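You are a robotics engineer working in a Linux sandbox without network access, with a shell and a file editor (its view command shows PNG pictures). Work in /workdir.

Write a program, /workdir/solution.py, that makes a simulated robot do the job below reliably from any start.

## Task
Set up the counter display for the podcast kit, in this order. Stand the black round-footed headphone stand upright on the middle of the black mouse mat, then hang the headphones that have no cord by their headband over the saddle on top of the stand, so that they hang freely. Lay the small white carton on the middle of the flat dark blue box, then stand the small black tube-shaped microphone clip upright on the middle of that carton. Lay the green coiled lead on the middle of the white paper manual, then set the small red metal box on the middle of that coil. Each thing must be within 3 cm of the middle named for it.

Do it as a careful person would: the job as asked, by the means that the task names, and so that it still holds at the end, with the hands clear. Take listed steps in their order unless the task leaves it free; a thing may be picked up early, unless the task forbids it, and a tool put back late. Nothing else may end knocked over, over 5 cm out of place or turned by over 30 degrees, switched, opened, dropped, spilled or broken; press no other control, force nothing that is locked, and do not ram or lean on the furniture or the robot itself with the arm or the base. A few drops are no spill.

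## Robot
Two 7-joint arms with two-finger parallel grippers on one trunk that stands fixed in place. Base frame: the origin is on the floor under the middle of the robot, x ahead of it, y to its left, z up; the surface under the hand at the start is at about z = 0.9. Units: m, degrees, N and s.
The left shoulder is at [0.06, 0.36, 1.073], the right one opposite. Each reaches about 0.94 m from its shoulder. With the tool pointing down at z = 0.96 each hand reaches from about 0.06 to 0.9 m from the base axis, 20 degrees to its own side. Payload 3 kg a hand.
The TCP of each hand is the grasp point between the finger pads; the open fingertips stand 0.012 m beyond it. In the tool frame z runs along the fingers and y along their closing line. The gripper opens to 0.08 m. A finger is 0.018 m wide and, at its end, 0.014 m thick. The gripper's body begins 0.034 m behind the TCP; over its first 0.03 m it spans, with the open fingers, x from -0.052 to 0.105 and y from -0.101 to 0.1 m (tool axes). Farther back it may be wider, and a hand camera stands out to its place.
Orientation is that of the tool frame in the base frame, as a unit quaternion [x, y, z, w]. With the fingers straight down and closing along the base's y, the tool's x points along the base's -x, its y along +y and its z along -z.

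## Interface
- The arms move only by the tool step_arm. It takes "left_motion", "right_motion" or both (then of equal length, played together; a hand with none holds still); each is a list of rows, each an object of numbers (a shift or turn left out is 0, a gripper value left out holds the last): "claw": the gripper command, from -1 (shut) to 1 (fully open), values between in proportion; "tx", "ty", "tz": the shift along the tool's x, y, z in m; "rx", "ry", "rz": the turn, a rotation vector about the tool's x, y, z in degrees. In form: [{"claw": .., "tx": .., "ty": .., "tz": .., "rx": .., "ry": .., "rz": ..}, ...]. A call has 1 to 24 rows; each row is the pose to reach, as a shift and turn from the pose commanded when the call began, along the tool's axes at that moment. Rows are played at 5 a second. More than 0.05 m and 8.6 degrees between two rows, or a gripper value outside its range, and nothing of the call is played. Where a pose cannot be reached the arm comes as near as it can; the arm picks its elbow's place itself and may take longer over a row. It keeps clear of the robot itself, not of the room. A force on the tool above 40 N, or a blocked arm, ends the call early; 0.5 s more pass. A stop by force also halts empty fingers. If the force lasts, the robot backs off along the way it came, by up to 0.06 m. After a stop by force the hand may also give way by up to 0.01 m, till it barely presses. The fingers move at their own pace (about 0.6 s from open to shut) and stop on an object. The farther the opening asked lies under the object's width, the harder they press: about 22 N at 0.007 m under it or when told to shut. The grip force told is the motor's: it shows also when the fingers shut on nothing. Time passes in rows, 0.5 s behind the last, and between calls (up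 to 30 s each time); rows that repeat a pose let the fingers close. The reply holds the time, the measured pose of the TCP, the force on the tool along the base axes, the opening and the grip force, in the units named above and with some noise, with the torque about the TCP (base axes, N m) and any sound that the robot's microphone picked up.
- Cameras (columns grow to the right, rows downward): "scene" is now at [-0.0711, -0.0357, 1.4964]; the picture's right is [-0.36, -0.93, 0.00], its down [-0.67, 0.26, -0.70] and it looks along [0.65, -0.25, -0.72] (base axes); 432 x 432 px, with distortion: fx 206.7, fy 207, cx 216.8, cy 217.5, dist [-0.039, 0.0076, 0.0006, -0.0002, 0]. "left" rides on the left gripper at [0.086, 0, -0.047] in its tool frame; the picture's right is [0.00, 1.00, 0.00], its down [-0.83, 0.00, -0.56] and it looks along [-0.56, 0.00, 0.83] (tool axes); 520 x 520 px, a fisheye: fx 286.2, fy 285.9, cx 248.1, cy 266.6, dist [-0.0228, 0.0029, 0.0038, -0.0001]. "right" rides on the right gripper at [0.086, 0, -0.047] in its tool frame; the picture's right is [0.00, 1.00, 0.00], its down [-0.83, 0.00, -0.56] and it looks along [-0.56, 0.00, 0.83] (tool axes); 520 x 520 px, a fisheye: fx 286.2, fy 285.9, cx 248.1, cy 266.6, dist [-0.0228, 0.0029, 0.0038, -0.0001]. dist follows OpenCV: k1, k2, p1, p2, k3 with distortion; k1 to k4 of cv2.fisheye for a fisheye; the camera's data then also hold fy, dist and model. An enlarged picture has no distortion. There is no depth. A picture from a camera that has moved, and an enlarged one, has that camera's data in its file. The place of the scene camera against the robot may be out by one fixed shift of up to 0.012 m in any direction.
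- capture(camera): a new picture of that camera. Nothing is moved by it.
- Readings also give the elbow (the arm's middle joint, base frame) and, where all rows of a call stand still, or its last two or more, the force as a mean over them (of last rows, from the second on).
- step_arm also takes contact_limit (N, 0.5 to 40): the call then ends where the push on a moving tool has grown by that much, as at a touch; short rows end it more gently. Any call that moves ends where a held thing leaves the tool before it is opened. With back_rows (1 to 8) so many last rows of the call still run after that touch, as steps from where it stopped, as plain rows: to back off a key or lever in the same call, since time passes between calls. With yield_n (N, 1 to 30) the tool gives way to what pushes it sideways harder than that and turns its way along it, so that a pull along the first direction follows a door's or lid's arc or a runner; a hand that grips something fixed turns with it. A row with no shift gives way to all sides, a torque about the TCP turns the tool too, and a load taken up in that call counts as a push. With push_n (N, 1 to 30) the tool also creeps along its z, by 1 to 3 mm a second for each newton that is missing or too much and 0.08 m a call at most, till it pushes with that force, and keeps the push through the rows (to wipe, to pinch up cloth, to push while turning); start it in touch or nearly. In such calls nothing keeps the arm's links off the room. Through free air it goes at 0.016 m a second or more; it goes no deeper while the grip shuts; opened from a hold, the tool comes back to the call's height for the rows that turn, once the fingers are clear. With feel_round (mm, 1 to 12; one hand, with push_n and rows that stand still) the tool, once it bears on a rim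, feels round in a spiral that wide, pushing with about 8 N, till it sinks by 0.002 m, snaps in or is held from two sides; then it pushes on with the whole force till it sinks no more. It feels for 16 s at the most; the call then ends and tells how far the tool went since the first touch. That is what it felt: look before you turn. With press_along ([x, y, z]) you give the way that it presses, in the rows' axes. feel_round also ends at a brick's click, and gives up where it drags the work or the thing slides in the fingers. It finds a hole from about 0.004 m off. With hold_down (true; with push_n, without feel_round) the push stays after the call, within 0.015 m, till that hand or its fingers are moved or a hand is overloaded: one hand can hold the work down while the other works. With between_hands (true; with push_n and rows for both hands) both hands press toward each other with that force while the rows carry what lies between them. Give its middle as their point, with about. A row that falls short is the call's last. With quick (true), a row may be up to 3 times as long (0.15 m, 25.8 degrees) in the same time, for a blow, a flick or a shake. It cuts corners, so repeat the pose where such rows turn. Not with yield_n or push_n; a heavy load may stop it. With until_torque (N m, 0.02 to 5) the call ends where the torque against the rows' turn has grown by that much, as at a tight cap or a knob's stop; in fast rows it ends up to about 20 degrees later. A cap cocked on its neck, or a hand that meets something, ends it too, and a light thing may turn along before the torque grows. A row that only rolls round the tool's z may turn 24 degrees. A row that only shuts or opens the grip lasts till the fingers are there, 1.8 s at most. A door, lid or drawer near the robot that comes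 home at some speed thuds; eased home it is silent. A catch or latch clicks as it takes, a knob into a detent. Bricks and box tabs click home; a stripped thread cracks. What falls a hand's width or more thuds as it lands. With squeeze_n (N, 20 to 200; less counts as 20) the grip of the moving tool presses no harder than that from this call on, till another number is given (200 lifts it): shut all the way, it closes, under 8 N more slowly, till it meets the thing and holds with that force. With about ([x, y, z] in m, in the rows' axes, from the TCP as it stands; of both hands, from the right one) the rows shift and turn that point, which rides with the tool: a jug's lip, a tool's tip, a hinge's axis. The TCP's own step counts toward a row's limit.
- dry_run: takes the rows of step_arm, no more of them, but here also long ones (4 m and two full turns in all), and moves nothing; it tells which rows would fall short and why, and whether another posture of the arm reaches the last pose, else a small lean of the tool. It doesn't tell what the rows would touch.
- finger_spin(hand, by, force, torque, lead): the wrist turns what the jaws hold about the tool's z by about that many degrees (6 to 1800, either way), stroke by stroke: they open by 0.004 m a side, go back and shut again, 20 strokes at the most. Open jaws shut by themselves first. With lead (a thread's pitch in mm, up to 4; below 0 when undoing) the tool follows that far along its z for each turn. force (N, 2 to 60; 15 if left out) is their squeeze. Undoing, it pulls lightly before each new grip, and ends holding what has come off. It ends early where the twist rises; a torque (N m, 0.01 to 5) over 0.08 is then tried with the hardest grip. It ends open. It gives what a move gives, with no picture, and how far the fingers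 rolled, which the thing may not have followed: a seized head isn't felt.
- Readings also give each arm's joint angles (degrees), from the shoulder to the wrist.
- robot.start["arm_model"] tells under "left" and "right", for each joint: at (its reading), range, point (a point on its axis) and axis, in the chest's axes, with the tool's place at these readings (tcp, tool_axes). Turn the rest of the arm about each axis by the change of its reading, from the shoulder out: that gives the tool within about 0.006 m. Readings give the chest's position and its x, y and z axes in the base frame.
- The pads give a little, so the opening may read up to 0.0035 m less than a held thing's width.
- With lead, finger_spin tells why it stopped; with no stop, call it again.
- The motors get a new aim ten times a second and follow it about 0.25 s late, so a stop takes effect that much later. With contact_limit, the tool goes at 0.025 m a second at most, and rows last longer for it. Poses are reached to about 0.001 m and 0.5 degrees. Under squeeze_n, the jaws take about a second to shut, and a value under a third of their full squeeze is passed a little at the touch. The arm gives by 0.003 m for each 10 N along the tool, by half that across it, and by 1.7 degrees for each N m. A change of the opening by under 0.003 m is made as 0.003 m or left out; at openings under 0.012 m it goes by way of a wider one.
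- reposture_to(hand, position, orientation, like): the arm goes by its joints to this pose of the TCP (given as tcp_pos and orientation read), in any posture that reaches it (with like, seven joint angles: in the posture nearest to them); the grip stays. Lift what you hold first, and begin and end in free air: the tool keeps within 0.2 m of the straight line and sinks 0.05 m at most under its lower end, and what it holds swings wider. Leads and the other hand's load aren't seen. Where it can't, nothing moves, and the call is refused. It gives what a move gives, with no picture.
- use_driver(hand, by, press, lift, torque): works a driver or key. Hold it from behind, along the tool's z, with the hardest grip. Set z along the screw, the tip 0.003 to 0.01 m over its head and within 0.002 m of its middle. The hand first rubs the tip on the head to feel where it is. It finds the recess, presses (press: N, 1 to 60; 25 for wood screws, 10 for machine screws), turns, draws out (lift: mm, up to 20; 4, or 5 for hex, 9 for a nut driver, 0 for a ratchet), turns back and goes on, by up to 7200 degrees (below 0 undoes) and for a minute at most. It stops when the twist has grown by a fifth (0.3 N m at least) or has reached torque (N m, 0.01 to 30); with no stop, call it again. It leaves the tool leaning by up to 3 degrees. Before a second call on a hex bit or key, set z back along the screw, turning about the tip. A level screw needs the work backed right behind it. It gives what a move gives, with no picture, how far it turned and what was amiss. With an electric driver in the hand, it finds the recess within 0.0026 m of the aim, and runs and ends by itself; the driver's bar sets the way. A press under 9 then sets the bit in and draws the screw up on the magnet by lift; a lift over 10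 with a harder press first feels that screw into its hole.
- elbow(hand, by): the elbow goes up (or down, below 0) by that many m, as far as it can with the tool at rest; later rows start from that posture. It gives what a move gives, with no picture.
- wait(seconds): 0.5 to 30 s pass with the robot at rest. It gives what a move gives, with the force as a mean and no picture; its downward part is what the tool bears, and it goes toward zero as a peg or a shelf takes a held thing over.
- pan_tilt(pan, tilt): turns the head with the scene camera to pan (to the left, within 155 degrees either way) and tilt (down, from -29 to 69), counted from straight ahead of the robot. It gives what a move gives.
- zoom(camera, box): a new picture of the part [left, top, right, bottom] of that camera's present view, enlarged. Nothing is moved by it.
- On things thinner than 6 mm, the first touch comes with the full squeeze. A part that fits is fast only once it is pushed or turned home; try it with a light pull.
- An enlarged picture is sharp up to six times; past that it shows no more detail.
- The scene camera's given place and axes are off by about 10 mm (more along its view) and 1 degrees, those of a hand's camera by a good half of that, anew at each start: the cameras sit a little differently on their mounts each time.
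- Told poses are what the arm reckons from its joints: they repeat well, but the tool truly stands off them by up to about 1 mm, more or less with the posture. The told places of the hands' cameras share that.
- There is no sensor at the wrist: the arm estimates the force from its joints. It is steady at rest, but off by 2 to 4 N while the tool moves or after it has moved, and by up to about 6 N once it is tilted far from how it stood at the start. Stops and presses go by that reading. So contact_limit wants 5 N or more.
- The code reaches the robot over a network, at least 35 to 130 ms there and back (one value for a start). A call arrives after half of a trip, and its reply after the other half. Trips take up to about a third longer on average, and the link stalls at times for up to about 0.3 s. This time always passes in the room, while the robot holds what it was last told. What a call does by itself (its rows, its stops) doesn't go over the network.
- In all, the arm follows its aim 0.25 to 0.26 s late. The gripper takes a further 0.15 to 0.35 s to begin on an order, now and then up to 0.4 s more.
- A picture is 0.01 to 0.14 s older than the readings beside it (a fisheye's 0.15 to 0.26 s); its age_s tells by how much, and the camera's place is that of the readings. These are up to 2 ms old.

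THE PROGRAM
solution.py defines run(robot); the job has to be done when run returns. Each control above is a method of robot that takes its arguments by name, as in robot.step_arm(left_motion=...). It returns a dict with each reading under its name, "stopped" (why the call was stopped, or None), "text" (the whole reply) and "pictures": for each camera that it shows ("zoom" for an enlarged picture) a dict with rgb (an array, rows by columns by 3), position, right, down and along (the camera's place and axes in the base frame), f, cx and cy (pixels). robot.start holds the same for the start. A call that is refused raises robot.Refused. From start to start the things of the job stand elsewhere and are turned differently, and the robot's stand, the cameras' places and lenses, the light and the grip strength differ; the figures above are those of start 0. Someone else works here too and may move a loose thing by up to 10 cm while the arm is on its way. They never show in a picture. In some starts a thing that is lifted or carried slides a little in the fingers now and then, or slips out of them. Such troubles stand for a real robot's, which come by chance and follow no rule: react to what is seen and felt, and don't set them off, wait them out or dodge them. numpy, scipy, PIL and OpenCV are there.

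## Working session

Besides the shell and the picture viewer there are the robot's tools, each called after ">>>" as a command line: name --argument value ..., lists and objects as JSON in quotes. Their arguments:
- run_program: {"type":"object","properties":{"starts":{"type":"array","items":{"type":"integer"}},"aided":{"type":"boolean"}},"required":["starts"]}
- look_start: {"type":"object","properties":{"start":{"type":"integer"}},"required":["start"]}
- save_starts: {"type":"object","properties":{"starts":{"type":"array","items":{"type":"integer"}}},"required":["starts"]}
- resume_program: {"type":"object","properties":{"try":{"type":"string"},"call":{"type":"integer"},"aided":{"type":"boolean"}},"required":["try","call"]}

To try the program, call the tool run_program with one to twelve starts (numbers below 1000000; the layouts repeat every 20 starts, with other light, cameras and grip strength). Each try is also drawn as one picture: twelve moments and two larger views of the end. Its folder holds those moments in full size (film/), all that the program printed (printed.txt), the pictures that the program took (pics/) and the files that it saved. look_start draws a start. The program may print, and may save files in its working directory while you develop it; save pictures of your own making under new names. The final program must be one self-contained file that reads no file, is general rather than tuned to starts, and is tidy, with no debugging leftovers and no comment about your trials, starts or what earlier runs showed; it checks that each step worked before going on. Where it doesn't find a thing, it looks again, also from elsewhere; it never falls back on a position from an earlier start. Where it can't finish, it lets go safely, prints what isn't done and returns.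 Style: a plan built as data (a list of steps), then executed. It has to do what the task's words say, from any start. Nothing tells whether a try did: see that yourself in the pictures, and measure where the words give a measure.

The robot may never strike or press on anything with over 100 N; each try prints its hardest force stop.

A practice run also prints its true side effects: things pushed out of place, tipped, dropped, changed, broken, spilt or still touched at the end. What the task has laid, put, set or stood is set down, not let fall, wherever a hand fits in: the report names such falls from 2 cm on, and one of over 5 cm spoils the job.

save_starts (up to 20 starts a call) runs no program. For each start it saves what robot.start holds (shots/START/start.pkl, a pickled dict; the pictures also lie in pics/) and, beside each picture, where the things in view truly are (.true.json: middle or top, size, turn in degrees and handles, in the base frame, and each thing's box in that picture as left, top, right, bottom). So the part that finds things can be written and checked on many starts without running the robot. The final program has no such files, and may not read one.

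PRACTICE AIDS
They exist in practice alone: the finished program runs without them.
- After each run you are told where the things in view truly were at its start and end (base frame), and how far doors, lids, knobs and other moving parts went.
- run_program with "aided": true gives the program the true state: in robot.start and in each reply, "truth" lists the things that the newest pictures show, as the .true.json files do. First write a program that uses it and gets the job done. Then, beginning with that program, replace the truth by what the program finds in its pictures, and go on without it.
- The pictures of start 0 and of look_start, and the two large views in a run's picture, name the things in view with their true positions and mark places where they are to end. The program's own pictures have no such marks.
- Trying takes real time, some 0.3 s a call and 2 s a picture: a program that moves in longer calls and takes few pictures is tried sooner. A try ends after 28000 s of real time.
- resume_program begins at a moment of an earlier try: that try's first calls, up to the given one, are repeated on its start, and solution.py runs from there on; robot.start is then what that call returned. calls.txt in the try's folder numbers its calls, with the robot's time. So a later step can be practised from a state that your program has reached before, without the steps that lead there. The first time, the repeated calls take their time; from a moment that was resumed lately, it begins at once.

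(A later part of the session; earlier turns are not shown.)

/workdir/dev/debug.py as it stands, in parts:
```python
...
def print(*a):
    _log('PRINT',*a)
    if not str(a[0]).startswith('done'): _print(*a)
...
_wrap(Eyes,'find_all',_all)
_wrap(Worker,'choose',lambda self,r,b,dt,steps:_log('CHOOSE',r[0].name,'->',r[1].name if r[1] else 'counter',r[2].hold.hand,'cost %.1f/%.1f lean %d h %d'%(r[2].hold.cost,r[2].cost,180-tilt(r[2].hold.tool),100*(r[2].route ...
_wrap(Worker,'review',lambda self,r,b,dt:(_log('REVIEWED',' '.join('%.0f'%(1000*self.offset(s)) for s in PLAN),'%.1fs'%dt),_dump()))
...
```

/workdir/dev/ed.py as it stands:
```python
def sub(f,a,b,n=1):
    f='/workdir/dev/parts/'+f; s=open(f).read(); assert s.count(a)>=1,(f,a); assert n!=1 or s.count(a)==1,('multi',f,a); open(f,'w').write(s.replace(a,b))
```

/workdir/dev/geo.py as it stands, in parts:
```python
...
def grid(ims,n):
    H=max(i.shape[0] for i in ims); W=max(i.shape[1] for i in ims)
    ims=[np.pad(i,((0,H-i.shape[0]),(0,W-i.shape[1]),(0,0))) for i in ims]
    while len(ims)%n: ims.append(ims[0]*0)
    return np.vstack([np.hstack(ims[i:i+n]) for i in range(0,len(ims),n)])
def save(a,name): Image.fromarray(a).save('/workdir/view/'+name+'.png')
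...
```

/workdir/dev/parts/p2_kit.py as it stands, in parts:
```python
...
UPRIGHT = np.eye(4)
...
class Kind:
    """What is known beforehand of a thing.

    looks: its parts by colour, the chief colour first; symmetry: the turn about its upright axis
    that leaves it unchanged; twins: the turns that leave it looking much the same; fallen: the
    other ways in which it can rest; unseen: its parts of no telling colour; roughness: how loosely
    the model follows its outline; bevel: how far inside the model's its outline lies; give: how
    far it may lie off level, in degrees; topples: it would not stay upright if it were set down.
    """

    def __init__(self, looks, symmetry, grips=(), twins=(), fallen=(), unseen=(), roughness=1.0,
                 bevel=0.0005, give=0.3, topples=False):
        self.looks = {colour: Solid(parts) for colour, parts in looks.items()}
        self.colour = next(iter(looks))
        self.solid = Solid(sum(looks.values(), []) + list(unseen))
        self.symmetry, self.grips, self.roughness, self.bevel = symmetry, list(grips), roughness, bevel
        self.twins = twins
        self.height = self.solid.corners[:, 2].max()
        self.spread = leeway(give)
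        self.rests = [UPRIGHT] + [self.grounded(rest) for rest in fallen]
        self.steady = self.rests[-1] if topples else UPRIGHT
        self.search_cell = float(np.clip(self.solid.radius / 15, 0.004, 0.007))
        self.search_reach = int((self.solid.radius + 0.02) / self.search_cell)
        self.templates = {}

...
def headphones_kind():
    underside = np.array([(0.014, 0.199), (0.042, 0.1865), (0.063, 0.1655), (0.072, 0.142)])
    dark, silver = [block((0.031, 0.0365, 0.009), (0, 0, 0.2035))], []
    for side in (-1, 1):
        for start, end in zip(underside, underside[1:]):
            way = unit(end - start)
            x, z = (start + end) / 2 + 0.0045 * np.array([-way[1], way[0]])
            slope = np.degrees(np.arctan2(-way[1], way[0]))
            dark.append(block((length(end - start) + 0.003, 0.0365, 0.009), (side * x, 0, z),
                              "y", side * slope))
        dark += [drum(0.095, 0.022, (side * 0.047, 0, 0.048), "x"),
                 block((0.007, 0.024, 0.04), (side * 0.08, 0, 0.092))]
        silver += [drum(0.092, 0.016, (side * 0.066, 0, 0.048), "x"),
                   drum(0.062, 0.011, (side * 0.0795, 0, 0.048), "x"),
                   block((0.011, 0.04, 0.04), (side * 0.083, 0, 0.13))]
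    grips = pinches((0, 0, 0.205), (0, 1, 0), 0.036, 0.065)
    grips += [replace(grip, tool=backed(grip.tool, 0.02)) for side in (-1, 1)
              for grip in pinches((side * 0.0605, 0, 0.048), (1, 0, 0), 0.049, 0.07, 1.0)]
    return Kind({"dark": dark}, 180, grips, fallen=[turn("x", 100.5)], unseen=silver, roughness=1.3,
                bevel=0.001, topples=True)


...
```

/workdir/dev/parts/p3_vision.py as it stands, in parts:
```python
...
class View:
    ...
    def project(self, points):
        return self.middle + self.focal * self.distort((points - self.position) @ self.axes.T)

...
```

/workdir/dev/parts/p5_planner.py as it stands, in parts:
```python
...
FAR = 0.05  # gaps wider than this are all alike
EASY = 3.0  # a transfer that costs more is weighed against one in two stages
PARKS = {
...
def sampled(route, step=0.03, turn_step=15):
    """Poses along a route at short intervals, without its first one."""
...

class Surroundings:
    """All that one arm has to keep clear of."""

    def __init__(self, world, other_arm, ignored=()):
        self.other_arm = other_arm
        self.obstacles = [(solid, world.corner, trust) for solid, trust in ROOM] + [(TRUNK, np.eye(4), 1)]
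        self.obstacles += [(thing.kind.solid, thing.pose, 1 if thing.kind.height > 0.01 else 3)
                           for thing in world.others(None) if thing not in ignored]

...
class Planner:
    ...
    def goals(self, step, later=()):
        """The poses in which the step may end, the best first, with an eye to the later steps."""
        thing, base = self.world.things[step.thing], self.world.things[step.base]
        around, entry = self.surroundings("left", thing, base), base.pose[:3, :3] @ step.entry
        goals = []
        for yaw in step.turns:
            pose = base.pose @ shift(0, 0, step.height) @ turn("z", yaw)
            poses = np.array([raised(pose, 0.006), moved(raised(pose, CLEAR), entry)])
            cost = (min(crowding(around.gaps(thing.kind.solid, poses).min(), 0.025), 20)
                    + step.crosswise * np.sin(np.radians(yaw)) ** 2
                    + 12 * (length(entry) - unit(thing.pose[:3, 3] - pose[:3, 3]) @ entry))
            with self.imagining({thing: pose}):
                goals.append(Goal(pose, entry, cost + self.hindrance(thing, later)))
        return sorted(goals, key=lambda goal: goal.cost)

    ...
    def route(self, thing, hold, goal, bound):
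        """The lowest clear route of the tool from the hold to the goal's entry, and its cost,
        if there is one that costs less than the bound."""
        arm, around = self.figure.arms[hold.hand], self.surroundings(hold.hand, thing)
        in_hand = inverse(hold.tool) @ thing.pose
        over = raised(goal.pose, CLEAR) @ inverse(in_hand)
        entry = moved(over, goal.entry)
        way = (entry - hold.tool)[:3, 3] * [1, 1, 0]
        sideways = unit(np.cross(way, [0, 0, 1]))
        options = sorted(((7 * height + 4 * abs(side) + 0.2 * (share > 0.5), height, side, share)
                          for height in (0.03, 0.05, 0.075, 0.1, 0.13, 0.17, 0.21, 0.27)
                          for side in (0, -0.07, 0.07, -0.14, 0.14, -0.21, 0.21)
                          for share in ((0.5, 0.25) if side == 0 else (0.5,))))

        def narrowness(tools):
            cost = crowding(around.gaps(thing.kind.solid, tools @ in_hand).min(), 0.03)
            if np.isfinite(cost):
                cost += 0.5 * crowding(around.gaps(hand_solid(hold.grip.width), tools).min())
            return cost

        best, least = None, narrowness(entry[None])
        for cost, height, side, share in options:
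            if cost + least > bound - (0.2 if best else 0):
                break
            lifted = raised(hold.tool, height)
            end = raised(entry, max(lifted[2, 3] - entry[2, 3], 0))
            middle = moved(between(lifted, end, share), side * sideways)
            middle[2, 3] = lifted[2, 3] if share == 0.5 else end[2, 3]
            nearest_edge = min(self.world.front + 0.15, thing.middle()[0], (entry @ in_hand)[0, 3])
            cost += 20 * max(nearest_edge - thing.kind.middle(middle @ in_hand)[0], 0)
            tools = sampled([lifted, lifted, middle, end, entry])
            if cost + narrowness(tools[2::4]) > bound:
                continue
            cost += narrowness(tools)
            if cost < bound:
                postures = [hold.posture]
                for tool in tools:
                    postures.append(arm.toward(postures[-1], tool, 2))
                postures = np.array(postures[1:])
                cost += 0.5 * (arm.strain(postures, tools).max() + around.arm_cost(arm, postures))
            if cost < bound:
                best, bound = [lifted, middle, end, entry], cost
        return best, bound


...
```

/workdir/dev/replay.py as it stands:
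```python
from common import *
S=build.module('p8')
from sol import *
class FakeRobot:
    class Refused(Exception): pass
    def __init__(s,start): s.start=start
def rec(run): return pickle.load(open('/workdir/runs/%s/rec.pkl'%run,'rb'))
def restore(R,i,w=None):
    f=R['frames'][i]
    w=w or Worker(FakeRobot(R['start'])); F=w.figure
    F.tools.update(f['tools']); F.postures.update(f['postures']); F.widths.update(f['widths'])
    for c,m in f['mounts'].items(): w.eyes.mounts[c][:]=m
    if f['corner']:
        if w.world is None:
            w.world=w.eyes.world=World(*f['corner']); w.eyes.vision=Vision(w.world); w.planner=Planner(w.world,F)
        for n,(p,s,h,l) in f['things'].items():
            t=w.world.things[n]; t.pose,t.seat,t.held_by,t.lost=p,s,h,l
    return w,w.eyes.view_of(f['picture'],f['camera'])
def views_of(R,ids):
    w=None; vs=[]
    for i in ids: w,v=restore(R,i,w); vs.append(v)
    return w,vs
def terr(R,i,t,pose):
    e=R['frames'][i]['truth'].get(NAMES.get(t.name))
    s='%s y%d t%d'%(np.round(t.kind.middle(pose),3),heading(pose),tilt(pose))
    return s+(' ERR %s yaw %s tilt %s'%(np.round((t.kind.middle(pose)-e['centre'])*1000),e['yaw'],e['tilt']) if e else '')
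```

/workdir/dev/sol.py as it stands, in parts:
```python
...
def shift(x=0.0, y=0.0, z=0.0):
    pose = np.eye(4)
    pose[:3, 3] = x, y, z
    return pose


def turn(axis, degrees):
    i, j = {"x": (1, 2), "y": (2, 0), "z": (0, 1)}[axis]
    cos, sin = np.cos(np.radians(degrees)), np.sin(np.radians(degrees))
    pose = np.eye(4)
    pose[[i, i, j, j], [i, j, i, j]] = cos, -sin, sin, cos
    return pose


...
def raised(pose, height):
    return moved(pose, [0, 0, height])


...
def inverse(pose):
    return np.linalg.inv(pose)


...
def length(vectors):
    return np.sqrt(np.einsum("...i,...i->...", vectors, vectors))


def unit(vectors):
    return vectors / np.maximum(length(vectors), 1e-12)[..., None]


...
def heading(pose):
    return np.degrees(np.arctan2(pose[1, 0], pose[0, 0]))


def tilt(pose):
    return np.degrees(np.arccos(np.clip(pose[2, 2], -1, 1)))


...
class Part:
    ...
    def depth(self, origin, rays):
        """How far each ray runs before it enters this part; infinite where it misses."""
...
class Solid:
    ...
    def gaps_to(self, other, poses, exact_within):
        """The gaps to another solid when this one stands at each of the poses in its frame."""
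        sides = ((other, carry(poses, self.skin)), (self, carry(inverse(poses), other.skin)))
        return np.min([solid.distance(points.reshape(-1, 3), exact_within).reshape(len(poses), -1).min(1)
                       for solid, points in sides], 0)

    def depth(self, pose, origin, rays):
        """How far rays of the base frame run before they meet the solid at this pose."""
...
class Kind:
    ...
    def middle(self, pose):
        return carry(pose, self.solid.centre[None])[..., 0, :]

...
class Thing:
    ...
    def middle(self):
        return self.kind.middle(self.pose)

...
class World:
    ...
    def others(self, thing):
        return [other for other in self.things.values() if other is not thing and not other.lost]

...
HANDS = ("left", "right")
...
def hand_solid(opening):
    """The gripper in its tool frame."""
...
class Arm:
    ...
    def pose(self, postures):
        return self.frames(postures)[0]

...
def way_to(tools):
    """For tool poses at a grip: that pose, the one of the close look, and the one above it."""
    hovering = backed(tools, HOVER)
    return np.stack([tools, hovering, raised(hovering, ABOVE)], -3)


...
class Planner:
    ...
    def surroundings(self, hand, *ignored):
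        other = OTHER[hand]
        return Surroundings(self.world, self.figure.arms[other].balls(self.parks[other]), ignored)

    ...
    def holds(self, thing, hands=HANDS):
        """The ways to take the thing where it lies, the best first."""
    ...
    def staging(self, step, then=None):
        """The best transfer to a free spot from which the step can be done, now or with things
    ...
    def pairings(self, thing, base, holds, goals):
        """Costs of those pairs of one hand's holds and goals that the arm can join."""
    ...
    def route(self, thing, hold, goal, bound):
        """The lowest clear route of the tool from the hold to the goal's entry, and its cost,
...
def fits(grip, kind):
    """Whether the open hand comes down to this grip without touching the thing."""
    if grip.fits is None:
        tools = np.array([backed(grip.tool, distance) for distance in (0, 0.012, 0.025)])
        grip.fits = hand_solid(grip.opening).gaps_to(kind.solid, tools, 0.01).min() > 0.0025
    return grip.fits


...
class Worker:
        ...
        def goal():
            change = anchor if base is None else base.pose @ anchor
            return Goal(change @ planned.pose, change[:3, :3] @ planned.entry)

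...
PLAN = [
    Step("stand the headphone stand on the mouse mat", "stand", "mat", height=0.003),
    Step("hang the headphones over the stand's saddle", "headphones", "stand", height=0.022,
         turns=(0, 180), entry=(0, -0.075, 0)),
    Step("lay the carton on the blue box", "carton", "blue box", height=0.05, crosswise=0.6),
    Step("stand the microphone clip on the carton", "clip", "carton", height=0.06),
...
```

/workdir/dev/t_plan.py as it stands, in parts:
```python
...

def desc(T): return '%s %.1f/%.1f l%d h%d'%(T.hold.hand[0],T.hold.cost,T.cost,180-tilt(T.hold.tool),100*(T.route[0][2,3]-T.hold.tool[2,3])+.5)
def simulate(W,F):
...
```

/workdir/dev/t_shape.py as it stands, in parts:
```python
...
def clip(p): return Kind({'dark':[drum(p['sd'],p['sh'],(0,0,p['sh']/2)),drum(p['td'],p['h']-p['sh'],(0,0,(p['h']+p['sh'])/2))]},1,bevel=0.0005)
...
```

>>> run_program --starts '[7,10,12]' --aided true

```text
start 7: the program ran to its end; ended at 132 s after 65 calls; force stops 0; side effects: none; picture: runs/018_start7/film.png
truly, at the start (base frame, m): headphone stand middle [0.491, 0.019, 1.011], turned 89.0 degrees; mouse mat middle [0.344, -0.171, 0.901], turned 150.0 degrees; spare headphones middle [0.354, -0.363, 1.004], turned -169.0 degrees; headphone stand saddle top [0.491, 0.019, 1.121], turned 89.0 degrees; microphone carton middle [0.678, -0.052, 0.93], turned 0.0 degrees; adapter box middle [0.747, -0.331, 0.925], turned 18.0 degrees; microphone clip middle [0.266, 0.086, 0.935], turned 34.0 degrees; coiled lead middle [0.667, -0.696, 0.915], turned -66.0 degrees; manual middle [0.452, -0.709, 0.906], turned -88.0 degrees; direct box middle [0.579, -0.374, 0.912], turned 78.0 degrees
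truly, at the end (base frame, m): headphone stand middle [0.491, 0.019, 1.011], turned 89.0 degrees; mouse mat middle [0.344, -0.171, 0.901], turned 150.0 degrees; spare headphones middle [0.354, -0.363, 1.004], turned -169.0 degrees; headphone stand saddle top [0.491, 0.019, 1.121], turned 89.0 degrees; microphone carton middle [0.75, -0.33, 0.98], turned -42.0 degrees; adapter box middle [0.747, -0.331, 0.925], turned 18.0 degrees; microphone clip middle [0.75, -0.329, 1.045], turned -35.0 degrees; coiled lead middle [0.667, -0.696, 0.915], turned -66.0 degrees; manual middle [0.452, -0.709, 0.906], turned -88.0 degrees; direct box middle [0.579, -0.374, 0.912], turned 78.0 degrees
truly, parts that move: rear case latch turns from 0 (shut) to 80 (open) degrees: -0 at the start, -0 to -0 on the way, -0 at the end; channel four input slides from 0 (shut) to 0 (open) mm: -0 at the start, -0 to -0 on the way, -0 at the end; channel four treble knob turns from 0 (shut) to 270 (open) degrees: 135 at the start, 135 to 135 on the way, 135 at the end; channel four bass knob turns from 0 (shut) to 270 (open) degrees: 70 at the start, 70 to 70 on the way, 70 at the end; channel four level knob turns from 0 (shut) to 270 (open) degrees: 110 at the start, 110 to 110 on the way, 110 at the end; channel three input slides from 0 (shut) to 0 (open) mm: -0 at the start, -0 to -0 on the way, -0 at the end; channel three treble knob turns from 0 (shut) to 270 (open) degrees: 70 at the start, 70 to 70 on the way, 70 at the end; channel three level knob turns from 0 (shut) to 270 (open) degrees: 160 at the start, 160 to 160 on the way, 160 at the end
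stand the microphone clip on the carton: clip slipped in the fingers

start 10: the program ran to its end; ended at 91 s after 68 calls; force stops 0; side effects: mic clip tipped; mic clip was dropped, not set down; picture: runs/018_start10/film.png
truly, at the start (base frame, m): headphone stand middle [0.393, 0.185, 1.011], turned -169.0 degrees; mouse mat middle [0.423, -0.04, 0.901], turned 97.0 degrees; spare headphones middle [0.413, -0.382, 1.004], turned 8.0 degrees; headphone stand saddle top [0.393, 0.185, 1.121], turned -169.0 degrees; microphone carton middle [0.778, 0.163, 0.93], turned 0.0 degrees; adapter box middle [0.708, -0.142, 0.925], turned -98.0 degrees; microphone clip middle [0.431, 0.419, 0.935], turned 42.0 degrees; coiled lead middle [0.731, -0.689, 0.915], turned 32.0 degrees; manual middle [0.45, -0.755, 0.907], turned 67.0 degrees; direct box middle [0.621, -0.354, 0.912], turned -117.0 degrees
truly, at the end (base frame, m): headphone stand middle [0.393, 0.185, 1.011], turned -169.0 degrees; mouse mat middle [0.423, -0.04, 0.901], turned 97.0 degrees; spare headphones middle [0.413, -0.382, 1.004], turned 8.0 degrees; headphone stand saddle top [0.393, 0.185, 1.121], turned -169.0 degrees; microphone carton middle [0.709, -0.142, 0.98], turned -98.0 degrees; adapter box middle [0.708, -0.142, 0.925], turned -98.0 degrees; microphone clip middle [0.488, 0.327, 0.917], turned 17.0 degrees; coiled lead middle [0.731, -0.689, 0.915], turned 32.0 degrees; manual middle [0.45, -0.755, 0.907], turned 67.0 degrees; direct box middle [0.621, -0.354, 0.912], turned -117.0 degrees; boom forearm middle [0.199, 0.595, 1.275], turned to -0.0 degrees (shut -40.0, open 60.0); rear case latch middle [0.221, -0.826, 1.174], turned to -0.0 degrees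 (shut 0.0, open 80.0)
truly, parts that move: rear case latch turns from 0 (shut) to 80 (open) degrees: -0 at the start, -0 to -0 on the way, -0 at the end; boom forearm turns from -40 (shut) to 60 (open) degrees: -0 at the start, -0 to -0 on the way, -0 at the end; channel four input slides from 0 (shut) to 0 (open) mm: -0 at the start, -0 to -0 on the way, -0 at the end; channel four treble knob turns from 0 (shut) to 270 (open) degrees: 135 at the start, 135 to 135 on the way, 135 at the end; channel four bass knob turns from 0 (shut) to 270 (open) degrees: 70 at the start, 70 to 70 on the way, 70 at the end; channel four level knob turns from 0 (shut) to 270 (open) degrees: 110 at the start, 110 to 110 on the way, 110 at the end; channel three input slides from 0 (shut) to 0 (open) mm: -0 at the start, -0 to -0 on the way, -0 at the end; channel three treble knob turns from 0 (shut) to 270 (open) degrees: 70 at the start, 70 to 70 on the way, 70 at the end
stand the microphone clip on the carton: clip slipped in the fingers
stand the microphone clip on the carton: no way to move the clip
stand the microphone clip on the carton: no way to move the clip
stand the microphone clip on the carton: no way to move the clip
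stand the microphone clip on the carton: no way to move the clip
stand the microphone clip on the carton: no way to move the clip
stand the microphone clip on the carton: no way to move the clip
stand the microphone clip on the carton: no way to move the clip
stand the microphone clip on the carton: no way to move the clip
NOT DONE: stand the microphone clip on the carton

start 12: the program ran to its end; ended at 119 s after 86 calls; force stops 0; side effects: mic clip was dropped, not set down; picture: runs/018_start12/film.png
truly, at the start (base frame, m): headphone stand middle [0.421, 0.19, 1.011], turned 138.0 degrees; mouse mat middle [0.473, -0.021, 0.901], turned -97.0 degrees; spare headphones middle [0.397, -0.299, 1.004], turned 92.0 degrees; headphone stand saddle top [0.421, 0.19, 1.121], turned 138.0 degrees; microphone carton middle [0.733, 0.074, 0.93], turned 0.0 degrees; adapter box middle [0.786, -0.164, 0.925], turned -38.0 degrees; microphone clip middle [0.461, 0.576, 0.935], turned 25.0 degrees; coiled lead middle [0.744, -0.658, 0.915], turned 123.0 degrees; manual middle [0.494, -0.621, 0.907], turned 21.0 degrees; direct box middle [0.708, -0.421, 0.912], turned -135.0 degrees
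truly, at the end (base frame, m): headphone stand middle [0.421, 0.19, 1.011], turned 138.0 degrees; mouse mat middle [0.473, -0.021, 0.901], turned -97.0 degrees; spare headphones middle [0.397, -0.299, 1.004], turned 92.0 degrees; headphone stand saddle top [0.421, 0.19, 1.121], turned 138.0 degrees; microphone carton middle [0.785, -0.165, 0.98], turned -38.0 degrees; adapter box middle [0.786, -0.164, 0.925], turned -38.0 degrees; microphone clip middle [0.542, 0.39, 0.97], turned 22.0 degrees; coiled lead middle [0.744, -0.658, 0.915], turned 123.0 degrees; manual middle [0.494, -0.621, 0.907], turned 21.0 degrees; direct box middle [0.708, -0.421, 0.912], turned -135.0 degrees; rear case latch middle [0.171, -0.726, 1.174], turned to -0.0 degrees (shut 0.0, open 80.0)
truly, parts that move: rear case latch turns from 0 (shut) to 80 (open) degrees: -0 at the start, -0 to -0 on the way, -0 at the end; channel four input slides from 0 (shut) to 0 (open) mm: -0 at the start, -0 to -0 on the way, -0 at the end; channel four treble knob turns from 0 (shut) to 270 (open) degrees: 135 at the start, 135 to 135 on the way, 135 at the end; channel four bass knob turns from 0 (shut) to 270 (open) degrees: 70 at the start, 70 to 70 on the way, 70 at the end; channel four level knob turns from 0 (shut) to 270 (open) degrees: 110 at the start, 110 to 110 on the way, 110 at the end; channel three input slides from 0 (shut) to 0 (open) mm: -0 at the start, -0 to -0 on the way, -0 at the end; channel three treble knob turns from 0 (shut) to 270 (open) degrees: 70 at the start, 70 to 70 on the way, 70 at the end; channel one level knob turns from 0 (shut) to 270 (open) degrees: 70 at the start, 70 to 70 on the way, 70 at the end
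lay the carton on the blue box: carton slipped in the fingers
stand the microphone clip on the carton: clip slipped in the fingers
stand the microphone clip on the carton: no way to move the clip
stand the microphone clip on the carton: no way to move the clip
stand the microphone clip on the carton: no way to move the clip
stand the microphone clip on the carton: no way to move the clip
stand the microphone clip on the carton: no way to move the clip
stand the microphone clip on the carton: no way to move the clip
stand the microphone clip on the carton: no way to move the clip
stand the microphone clip on the carton: no way to move the clip
NOT DONE: stand the microphone clip on the carton
```

```bash
cd /workdir/dev; for r in 018_start7 018_start10 018_start12; do ./lg $r 0 9999 | grep -E 'DROP|seek|LOCATE|CHOOSE|REVIEWED' | sed -E 's/\{[a-z]+ [0-9]+\} //g' | uniq | head -16 | cut -c1-150; grep -A14 DROP ../runs/$r/log.txt | grep frame; echo; done
```

```text
#9 CHOOSE carton -> blue box right cost 1.0/2.2 lean 14 h 3
#27 REVIEWED 1 inf
#27 CHOOSE clip -> carton right cost 0.1/1.9 lean 0 h 10
#37 PRACTICE DROP clip
#45 seek clip 0.25 q 0.97 n 158 at [ 0.318 -0.018 0.917] y-127 t89 ERR -1 -1 0 a0 (tilt 87)
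#45 LOCATE clip q 0.97 v 3 at [ 0.318 -0.018 0.917] y-127 t89 ERR -1 -1 0 a0 (tilt 87)
#45 REVIEWED 1 inf
#45 CHOOSE clip -> carton right cost 0.0/3.9 lean 0 h 21
#65 REVIEWED 1 2
[ 79.5 #43] capture left frame 15
[ 79.5 #44] capture right frame 16
[ 79.5 #45] capture scene frame 17

#9 CHOOSE carton -> blue box left cost 0.3/1.6 lean 15 h 3
#27 REVIEWED 0 inf
#27 CHOOSE clip -> carton left cost 0.6/1.4 lean 29 h 3
#36 PRACTICE DROP clip
#44 seek clip 0.25 q 0.95 n 106 at [0.486 0.328 0.918] y-167 t89 ERR -2 1 1 a0 (tilt 87)
#44 LOCATE clip q 0.95 v 3 at [0.486 0.328 0.918] y-167 t89 ERR -2 1 1 a0 (tilt 87)
#44 REVIEWED 0 inf
#47 REVIEWED 1 inf
#50 REVIEWED 1 inf
#53 REVIEWED 1 inf
#56 REVIEWED 1 inf
#59 REVIEWED 1 inf
#62 REVIEWED 1 inf
#65 REVIEWED 1 inf
#68 REVIEWED 1 inf
[ 79.6 #42] capture left frame 15
[ 79.6 #43] capture right frame 16
[ 79.6 #44] capture scene frame 17
[ 79.6 #45] capture left frame 18

#9 CHOOSE carton -> blue box right cost 1.1/2.1 lean 14 h 3
#24 seek carton 0.25 q 0.97 n 292 at [0.737 0.051 0.931] y175 t0 ERR 1 1 1 a0 (tilt 0)
#24 LOCATE carton q 0.97 v 3 at [0.737 0.05 0.931] y-4 t0 ERR 1 0 1 a0 (tilt 0)
#24 REVIEWED inf inf
#24 CHOOSE carton -> blue box right cost 1.4/2.4 lean 8 h 7
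#42 REVIEWED 3 inf
#42 CHOOSE clip -> carton left cost 1.7/2.9 lean 44 h 3
#51 PRACTICE DROP clip
#59 seek clip 0.25 q 0.87 n 47 at [0.56 0.39 0.935] y0 t0 ERR 18 0 -35 a0 (tilt 0)
#59 LOCATE clip q 0.84 v 3 at [0.54 0.391 0.935] y1 t0 ERR -2 1 -35 a0 (tilt 0)
#61 seek clip 0.25 q 0.91 n 74 at [0.566 0.389 0.935] y2 t0 ERR 24 -1 -35 a0 (tilt 0)
#61 LOCATE clip q 0.91 v 4 at [0.566 0.389 0.935] y2 t0 ERR 24 -1 -35 a0 (tilt 0)
#61 REVIEWED 3 inf
#65 REVIEWED 3 inf
#68 REVIEWED 3 inf
#71 REVIEWED 3 inf
[100.0 #57] capture left frame 21
[100.0 #58] capture right frame 22
[100.0 #59] capture scene frame 23
[104.1 #61] capture left frame 24
```

```bash
cd /workdir/dev; cat > t.py <<'E'
from replay import *
R=rec('018_start10')
w,vs=views_of(R,[18,19,20]); P=w.planner; t=w.world.things['clip']; b=w.world.things['carton']
print(t.middle(),heading(t.pose),t.pose[:3,2])
H=P.holds(t); print(len(H),[(h.hand[0],round(h.cost,1),round(180-tilt(h.tool)),int(h.tool[:3,2]@t.pose[:3,2]*100),int(h.tool[:3,0]@t.pose[:3,2]*100)) for h in H[:40]])
goals=P.goals(PLAN[3]); 
for hand in HANDS:
    o=P.pairings(t,b,[h for h in H if h.hand==hand],goals); print(hand,len(o),[round(x[0],1) for x in o])
    for c,h,g in o[:5]: print(P.route(t,h,g,30)[1])
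print(P.staging(PLAN[3]))
E
python t.py
```

```text
[0.4862 0.3278 0.918 ] -167.93190776806756 [-0.2091  0.9779  0.0005]
0 []
left 0 []
right 0 []
None
```

```bash
cd /workdir/dev; cat >> t.py <<'E'
around=P.surroundings('left',t)
for g in t.kind.grips:
    lean=180-tilt(t.pose@g.tool)
    if lean<53 and abs((t.pose@g.tool)[2,1])<0.1:
        way=way_to(t.pose@g.tool); hs=hand_solid(g.opening)
        print(round(lean),fits(g,t.kind),[ (k,np.round(sol.gaps_to(hs,inverse(way)@p,0.05)*tr,3)) for k,(sol,p,tr) in enumerate(around.obstacles) if (sol.gaps_to(hs,inverse(way)@p,0.05)*tr).min()<0.02])
print([(th.name,np.round(th.middle(),3)) for th in w.world.others(t)])
E
python t.py
```

```text
[0.4862 0.3278 0.918 ] -167.93190776806756 [-0.2091  0.9779  0.0005]
0 []
left 0 []
right 0 []
None
45 False [(0, array([-0.258,  0.053,  0.613])), (14, array([0.027, 0.035, 0.014]))]
30 False [(0, array([-0.041,  0.34 ,  0.9  ])), (14, array([0.037, 0.048, 0.011]))]
15 True [(11, array([0.012, 0.05 , 0.085]))]
0 True [(11, array([0.001, 0.049, 0.077]))]
15 True [(11, array([0.001, 0.042, 0.063]))]
30 True [(11, array([-0.004,  0.026,  0.053]))]
45 True [(11, array([-0.012,  0.012,  0.052]))]
45 True [(0, array([-0.257,  0.054,  0.614])), (11, array([-0.012,  0.012,  0.05 ]))]
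30 True [(0, array([-0.04 ,  0.341,  0.901])), (11, array([-0.004,  0.026,  0.05 ]))]
15 True [(11, array([0.001, 0.042, 0.052]))]
0 True [(11, array([0.001, 0.049, 0.077]))]
15 True [(11, array([0.012, 0.05 , 0.085]))]
30 False [(14, array([0.038, 0.05 , 0.011]))]
45 False [(14, array([0.027, 0.047, 0.014]))]
[('blue box', array([ 0.707, -0.142,  0.925])), ('red box', array([ 0.622, -0.354,  0.912])), ('coil', array([ 0.731, -0.688,  0.915])), ('manual', array([ 0.45 , -0.754,  0.911])), ('carton', array([ 0.707, -0.142,  0.98 ])), ('mixer', array([0.67 , 0.497, 0.926])), ('headphones', array([ 0.413, -0.382,  1.004])), ('mat', array([ 0.422, -0.04 ,  0.902])), ('stand', array([0.392, 0.183, 1.012]))]
```

View /workdir/runs/018_start10/film.png

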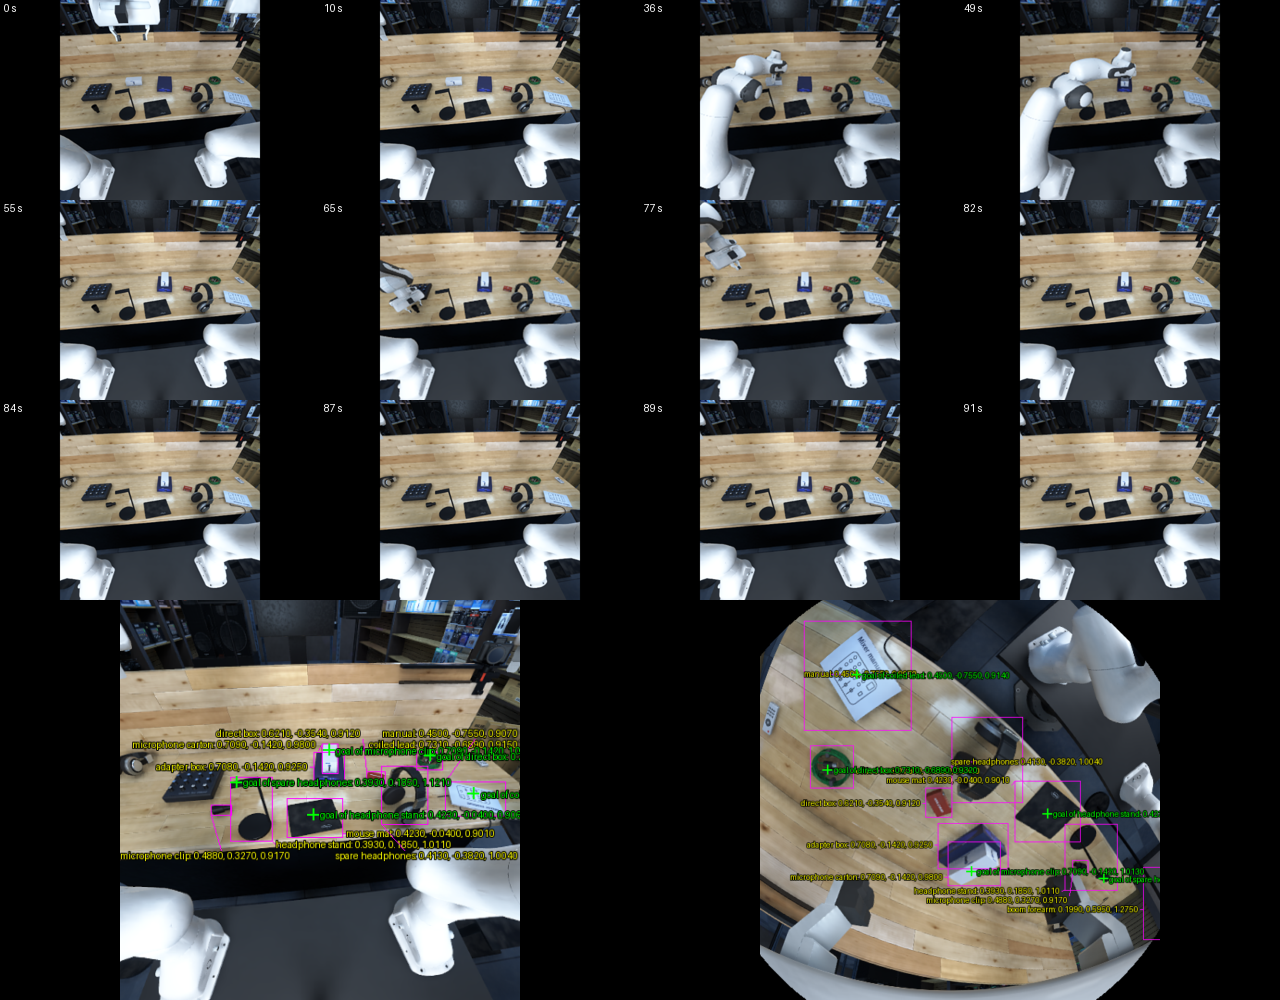

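```bash
cd /workdir/dev; cat > e.py <<'E'
from ed import sub
sub('p2_kit.py','''    far it may lie off level, in degrees; topples: it would not stay upright if it were set down.
''','''    far it may lie off level, in degrees; axle: for a thing that would roll over if it were set
    down upright, the height of the line along its x axis about which it does so.
''')
sub('p2_kit.py','give=0.3, topples=False):','give=0.3, axle=None):')
sub('p2_kit.py','self.twins = twins\n','self.twins, self.axle = twins, axle\n')
sub('p2_kit.py','self.rests[-1] if topples else UPRIGHT','self.rests[-1] if axle else UPRIGHT')
sub('p2_kit.py','bevel=0.001, topples=True)','bevel=0.001, axle=0.048)')
sub('p5_planner.py','''EASY = 3.0''','''RECLINE = 18  # degrees by which a thing that rolls over is carried leaning toward the wall
EASY = 3.0''')
sub('p5_planner.py','''class Surroundings:''','''def reclined(kind, poses, degrees):
    """Upright poses of a thing, leant about its axle to the side that is away from the counter's edge."""
    axle = shift(0, 0, kind.axle)
    return np.array([pose @ axle @ turn("x", -degrees * np.clip(4 * pose[0, 1], -1, 1)) @ inverse(axle)
                     for pose in poses])


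class Surroundings:''')
sub('p5_planner.py','''        options = sorted(((7 * height + 4 * abs(side) + 0.2 * (share > 0.5), height, side, share)
                          for height in (0.03, 0.05, 0.075, 0.1, 0.13, 0.17, 0.21, 0.27)
                          for side in (0, -0.07, 0.07, -0.14, 0.14, -0.21, 0.21)
                          for share in ((0.5, 0.25) if side == 0 else (0.5,))))
''','''        rolls = thing.kind.axle and max(tilt(thing.pose), tilt(goal.pose)) < 10
        options = sorted((7 * height + 4 * abs(side) + extra, height, side, share, recline)
                         for height in (0.03, 0.05, 0.075, 0.1, 0.13, 0.17, 0.21, 0.27)
                         for side in (0, -0.07, 0.07, -0.14, 0.14, -0.21, 0.21)
                         for share in ((0.5, 0.25) if side == 0 else (0.5,))
                         for recline, extra in (((RECLINE, 0), (0, 1.5)) if rolls else ((0, 0),)))
''')
sub('p5_planner.py','for cost, height, side, share in options:','for cost, height, side, share, recline in options:')
sub('p5_planner.py','''            tools = sampled([lifted, lifted, middle, end, entry])
            if cost + narrowness(tools[2::4]) > bound:
                continue
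''','''            start, stops = [], [lifted, middle, end, entry]
            if recline:
                upright = np.array([raised(hold.tool, 0.005), lifted, middle]) @ in_hand
                *start, stops[0], stops[1] = reclined(thing.kind, upright, recline) @ inverse(in_hand)
            tools = sampled(stops[:1] + stops)
            if cost + narrowness(tools[2::4]) > bound:
                continue
''')
sub('p5_planner.py','best, bound = [lifted, middle, end, entry], cost','best, bound = start + stops, cost')
sub('p5_planner.py','''                    + 12 * (length(entry) - unit(thing.pose[:3, 3] - pose[:3, 3]) @ entry))''','''                    + 12 * (length(entry) - unit(thing.pose[:3, 3] - pose[:3, 3]) @ entry)
                    + 20 * max(-entry[0], 0))''')
E
python e.py; sed -i "s/100\*(T.route\[0\]\[2,3\]-T.hold.tool\[2,3\])+.5)/100*(T.route[-4][2,3]-T.hold.tool[2,3])+.5)+('R' if len(T.route)>4 else '')/" t_plan.py; sed -i 's/r\[2\].route\[0\]\[2,3\]/r[2].route[-4][2,3]/' debug.py; (python t_plan.py 0 1 2 3 4 5 6 7 8 9 > /tmp/a.txt & python t_plan.py 10 11 12 13 14 15 16 17 18 19 > /tmp/b.txt; wait); cat /tmp/a.txt /tmp/b.txt | sed -E 's/ [0-9]+\+[0-9]+s//g'
```

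```text
0  | stan r 0.0/1.0 l0 h3 | head r 0.0/1.0 l0 h2R | cart r 0.0/0.7 l0 h3 | clip r 0.1/1.3 l0 h3 | coil r 0.0/0.4 l0 h5 | red  r 0.0/1.0 l0 h3
1  | stan l 0.0/0.3 l0 h3 | head r 0.0/0.7 l0 h3R | cart l 0.0/1.3 l0 h3 | clip l 0.2/1.2 l14 h3 | coil r 0.3/0.6 l0 h3 | red  r 0.4/1.4 l0 h3
2  | stan l 0.0/0.4 l0 h3 | head r 0.0/0.8 l0 h2R | cart r 0.0/3.7 l0 h3 | clip r 0.0/3.5 l0 h3 | coil r 0.3/0.5 l0 h3 | red  r 5.8/6.9 l10 h7
3  | stan l 0.0/1.1 l0 h3 | head r 0.0/0.9 l0 h3R | cart l 1.1/7.0 l14 h3 | clip r 0.1/5.3 l14 h3 | coil r 0.3/0.5 l0 h3 | red  r 4.7/5.9 l31 h3
4  | stan l 0.0/0.6 l0 h3 | head r 0.0/0.8 l0 h2R | cart l 0.0/0.9 l0 h3 | clip l 0.0/0.6 l0 h3 | coil r 0.4/1.0 l14 h3 | red  r 0.2/2.0 l14 h3
5  | stan l 0.0/3.7 l0 h3 | head r 0.2/3.7 l14 h2R | cart r 2.9/5.9 l16 h7 | clip r 0.2/2.6 l14 h3 | coil r 0.3/1.0 l0 h5 | red  r 0.0/0.9 l0 h3
6  | stan l 0.0/0.6 l0 h3 | head r 0.1/0.7 l0 h2R | cart r 0.0/2.3 l0 h7 | clip r 0.1/2.1 l14 h3 | coil r 0.3/0.5 l0 h3 | red  r 1.4/2.4 l14 h3
7  | stan r 0.0/0.6 l0 h3 | head r 0.0/0.7 l0 h3R | cart r 0.0/2.3 l0 h3 | clip r 0.1/3.4 l0 h13 | coil r 0.0/0.2 l0 h3 | red  r 1.5/2.7 l30 h3
8  | stan l 0.0/1.0 l0 h3 | head r 0.0/1.2 l0 h3R | cart r 0.0/1.5 l0 h5 | clip RELAY(3.3) l 0.1/1.2 l14 h3 r 0.1/1.4 l14 h3 | coil r 0.0/0.2 l0 h3 | red  r 0.7/1.8 l14 h3
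9  | stan l 0.0/0.5 l0 h3 | head r 0.0/0.8 l0 h2R | cart r 0.3/1.1 l0 h3 | clip r 0.1/0.6 l0 h3 | coil r 0.0/0.2 l0 h3 | red  r 0.1/1.2 l14 h3
10  | stan l 0.0/1.1 l0 h3 | head r 0.0/0.9 l0 h3R | cart l 0.2/1.5 l14 h3 | clip r 0.6/1.4 l30 h3 | coil r 0.0/0.2 l0 h3 | red  r 0.0/1.0 l0 h3
11  | stan l 0.0/0.9 l0 h7 | head l 0.0/0.5 l0 h3R | cart RELAY(inf) l 0.0/2.2 l0 h7 r 0.2/1.7 l14 h3 | clip r 0.1/3.2 l14 h17 | coil r 0.0/0.2 l0 h3 | red  r 0.8/1.8 l0 h3
12  | stan l 0.0/0.9 l0 h3 | head r 0.0/1.1 l0 h2R | cart r 1.3/2.2 l14 h5 | clip l 1.8/2.7 l45 h3 | coil r 0.0/0.3 l0 h3 | red  r 0.0/1.1 l0 h3
13  | stan l 0.0/0.7 l0 h3 | head r 0.0/0.7 l0 h2R | cart l 0.0/1.0 l0 h3 | clip l 0.3/1.1 l14 h3 | coil r 0.0/0.4 l0 h3 | red  r 0.1/1.3 l0 h3
14  | stan l 0.0/0.5 l0 h3 | head r 0.0/0.8 l0 h2R | cart RELAY(4.9) l 0.1/2.9 l0 h10 r 0.0/1.4 l0 h10 | clip r 0.1/0.7 l14 h3 | coil r 0.0/0.2 l0 h3 | red  r 0.0/1.1 l0 h3
15  | stan l 0.0/0.7 l0 h3 | head l 0.0/0.7 l0 h3R | cart r 1.1/1.7 l14 h3 | clip l 0.6/2.4 l30 h3 | coil r 0.0/0.2 l0 h3 | red  r 0.1/1.3 l0 h3
16  | stan l 0.0/0.9 l0 h3 | head r 0.0/0.8 l0 h2R | cart r 0.0/1.3 l0 h5 | clip r 0.8/1.9 l30 h3 | coil r 0.3/0.8 l0 h5 | red  r 0.0/1.0 l0 h3
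17  | stan EARLY carton l 0.9/2.8 l0 h7 l 0.0/0.5 l0 h3 | head r 0.1/0.8 l0 h2R | cart l 0.1/0.8 l14 h3 | clip r 0.6/1.3 l30 h3 | coil r 0.0/0.2 l0 h3 | red  r 0.0/0.9 l0 h3
18  | stan r 0.0/0.7 l0 h3 | head r 0.0/0.9 l0 h2R | cart r 0.6/1.7 l14 h7 | clip r 0.0/0.5 l0 h3 | coil r 1.0/1.3 l0 h5 | red  r 0.0/1.1 l0 h3
19  | stan r 0.0/0.5 l0 h3 | head r 0.0/1.0 l0 h2R | cart r 0.0/0.9 l0 h7 | clip r 0.1/0.6 l0 h3 | coil r 0.0/0.2 l0 h3 | red  r 0.0/1.0 l0 h3
```

```bash
cd /workdir/dev; cat > t.py <<'E'
from replay import *
import glob
ims=[]
R=rec('018_start12')
for i in (21,24,23):
    w,v=restore(R,i); c=v.project(np.array([[0.542,0.39,0.97]]))[0].astype(int); r=60 if i!=23 else 40
    im=np.pad(v.picture['rgb'],((r,r),(r,r),(0,0)))[c[1]:c[1]+2*r,c[0]:c[0]+2*r]
    ims.append(cv2.resize(gam(im),(400,400),interpolation=cv2.INTER_CUBIC))
save(grid(ims,3),'a')
for run in sorted(glob.glob('/workdir/runs/01[47]*/rec.pkl')):
    R=rec(run.split('/')[3]); w,_=restore(R,6); line=''
    for i in (3,):
        _,v=restore(R,i); w,_=restore(R,6)
        im=v.image; wood=np.median(im[(im[...,0]>1.12*im[...,2])&(im[...,1]>50)],0)
        for n in ('clip','mixer','mat','stand','headphones'):
            t=w.world.things[n]; m=np.isfinite(t.kind.looks[t.kind.colour].depth(t.pose,v.position,v.rays)).reshape(v.clear.shape)
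            px=v.cells[m].astype(int)
            if len(px): line+=' %s %s'%(n[:4],np.percentile(im[px[:,1],px[:,0],1]/wood[1],[25,50]).round(2))
    print(run[14:25],line)
E
python t.py
```

```text
014_start11  clip [0.08 0.15] mixe [0.29 0.32] mat [0.2  0.22] stan [0.2  0.22] head [0.25 0.3 ]
014_start2/  clip [0.04 0.14] mixe [0.28 0.3 ] mat [0.19 0.22] stan [0.2  0.22] head [0.12 0.27]
014_start3/  clip [0.04 0.12] mixe [0.25 0.27] mat [0.2  0.23] stan [0.15 0.16] head [0.25 0.35]
014_start5/  clip [0.1  0.15] mixe [0.28 0.31] mat [0.21 0.24] stan [0.2  0.22] head [0.19 0.3 ]
014_start6/  clip [0.1  0.14] mixe [0.29 0.31] mat [0.18 0.21] stan [0.2  0.22] head [0.2  0.26]
014_start8/  clip [0.03 0.14] mixe [0.29 0.32] mat [0.25 0.28] stan [0.32 0.34] head [0.28 0.36]
017_start14  clip [0.12 0.21] mixe [0.29 0.31] mat [0.22 0.24] stan [0.28 0.3 ] head [0.2  0.34]
017_start16  clip [0.05 0.23] mixe [0.28 0.3 ] mat [0.21 0.24] stan [0.24 0.25] head [0.23 0.43]
017_start17  clip [0.04 0.2 ] mixe [0.29 0.31] mat [0.21 0.24] stan [0.2  0.22] head [0.22 0.3 ]
017_start3/  clip [0.04 0.11] mixe [0.25 0.27] mat [0.2  0.23] stan [0.15 0.16] head [0.28 0.52]
```

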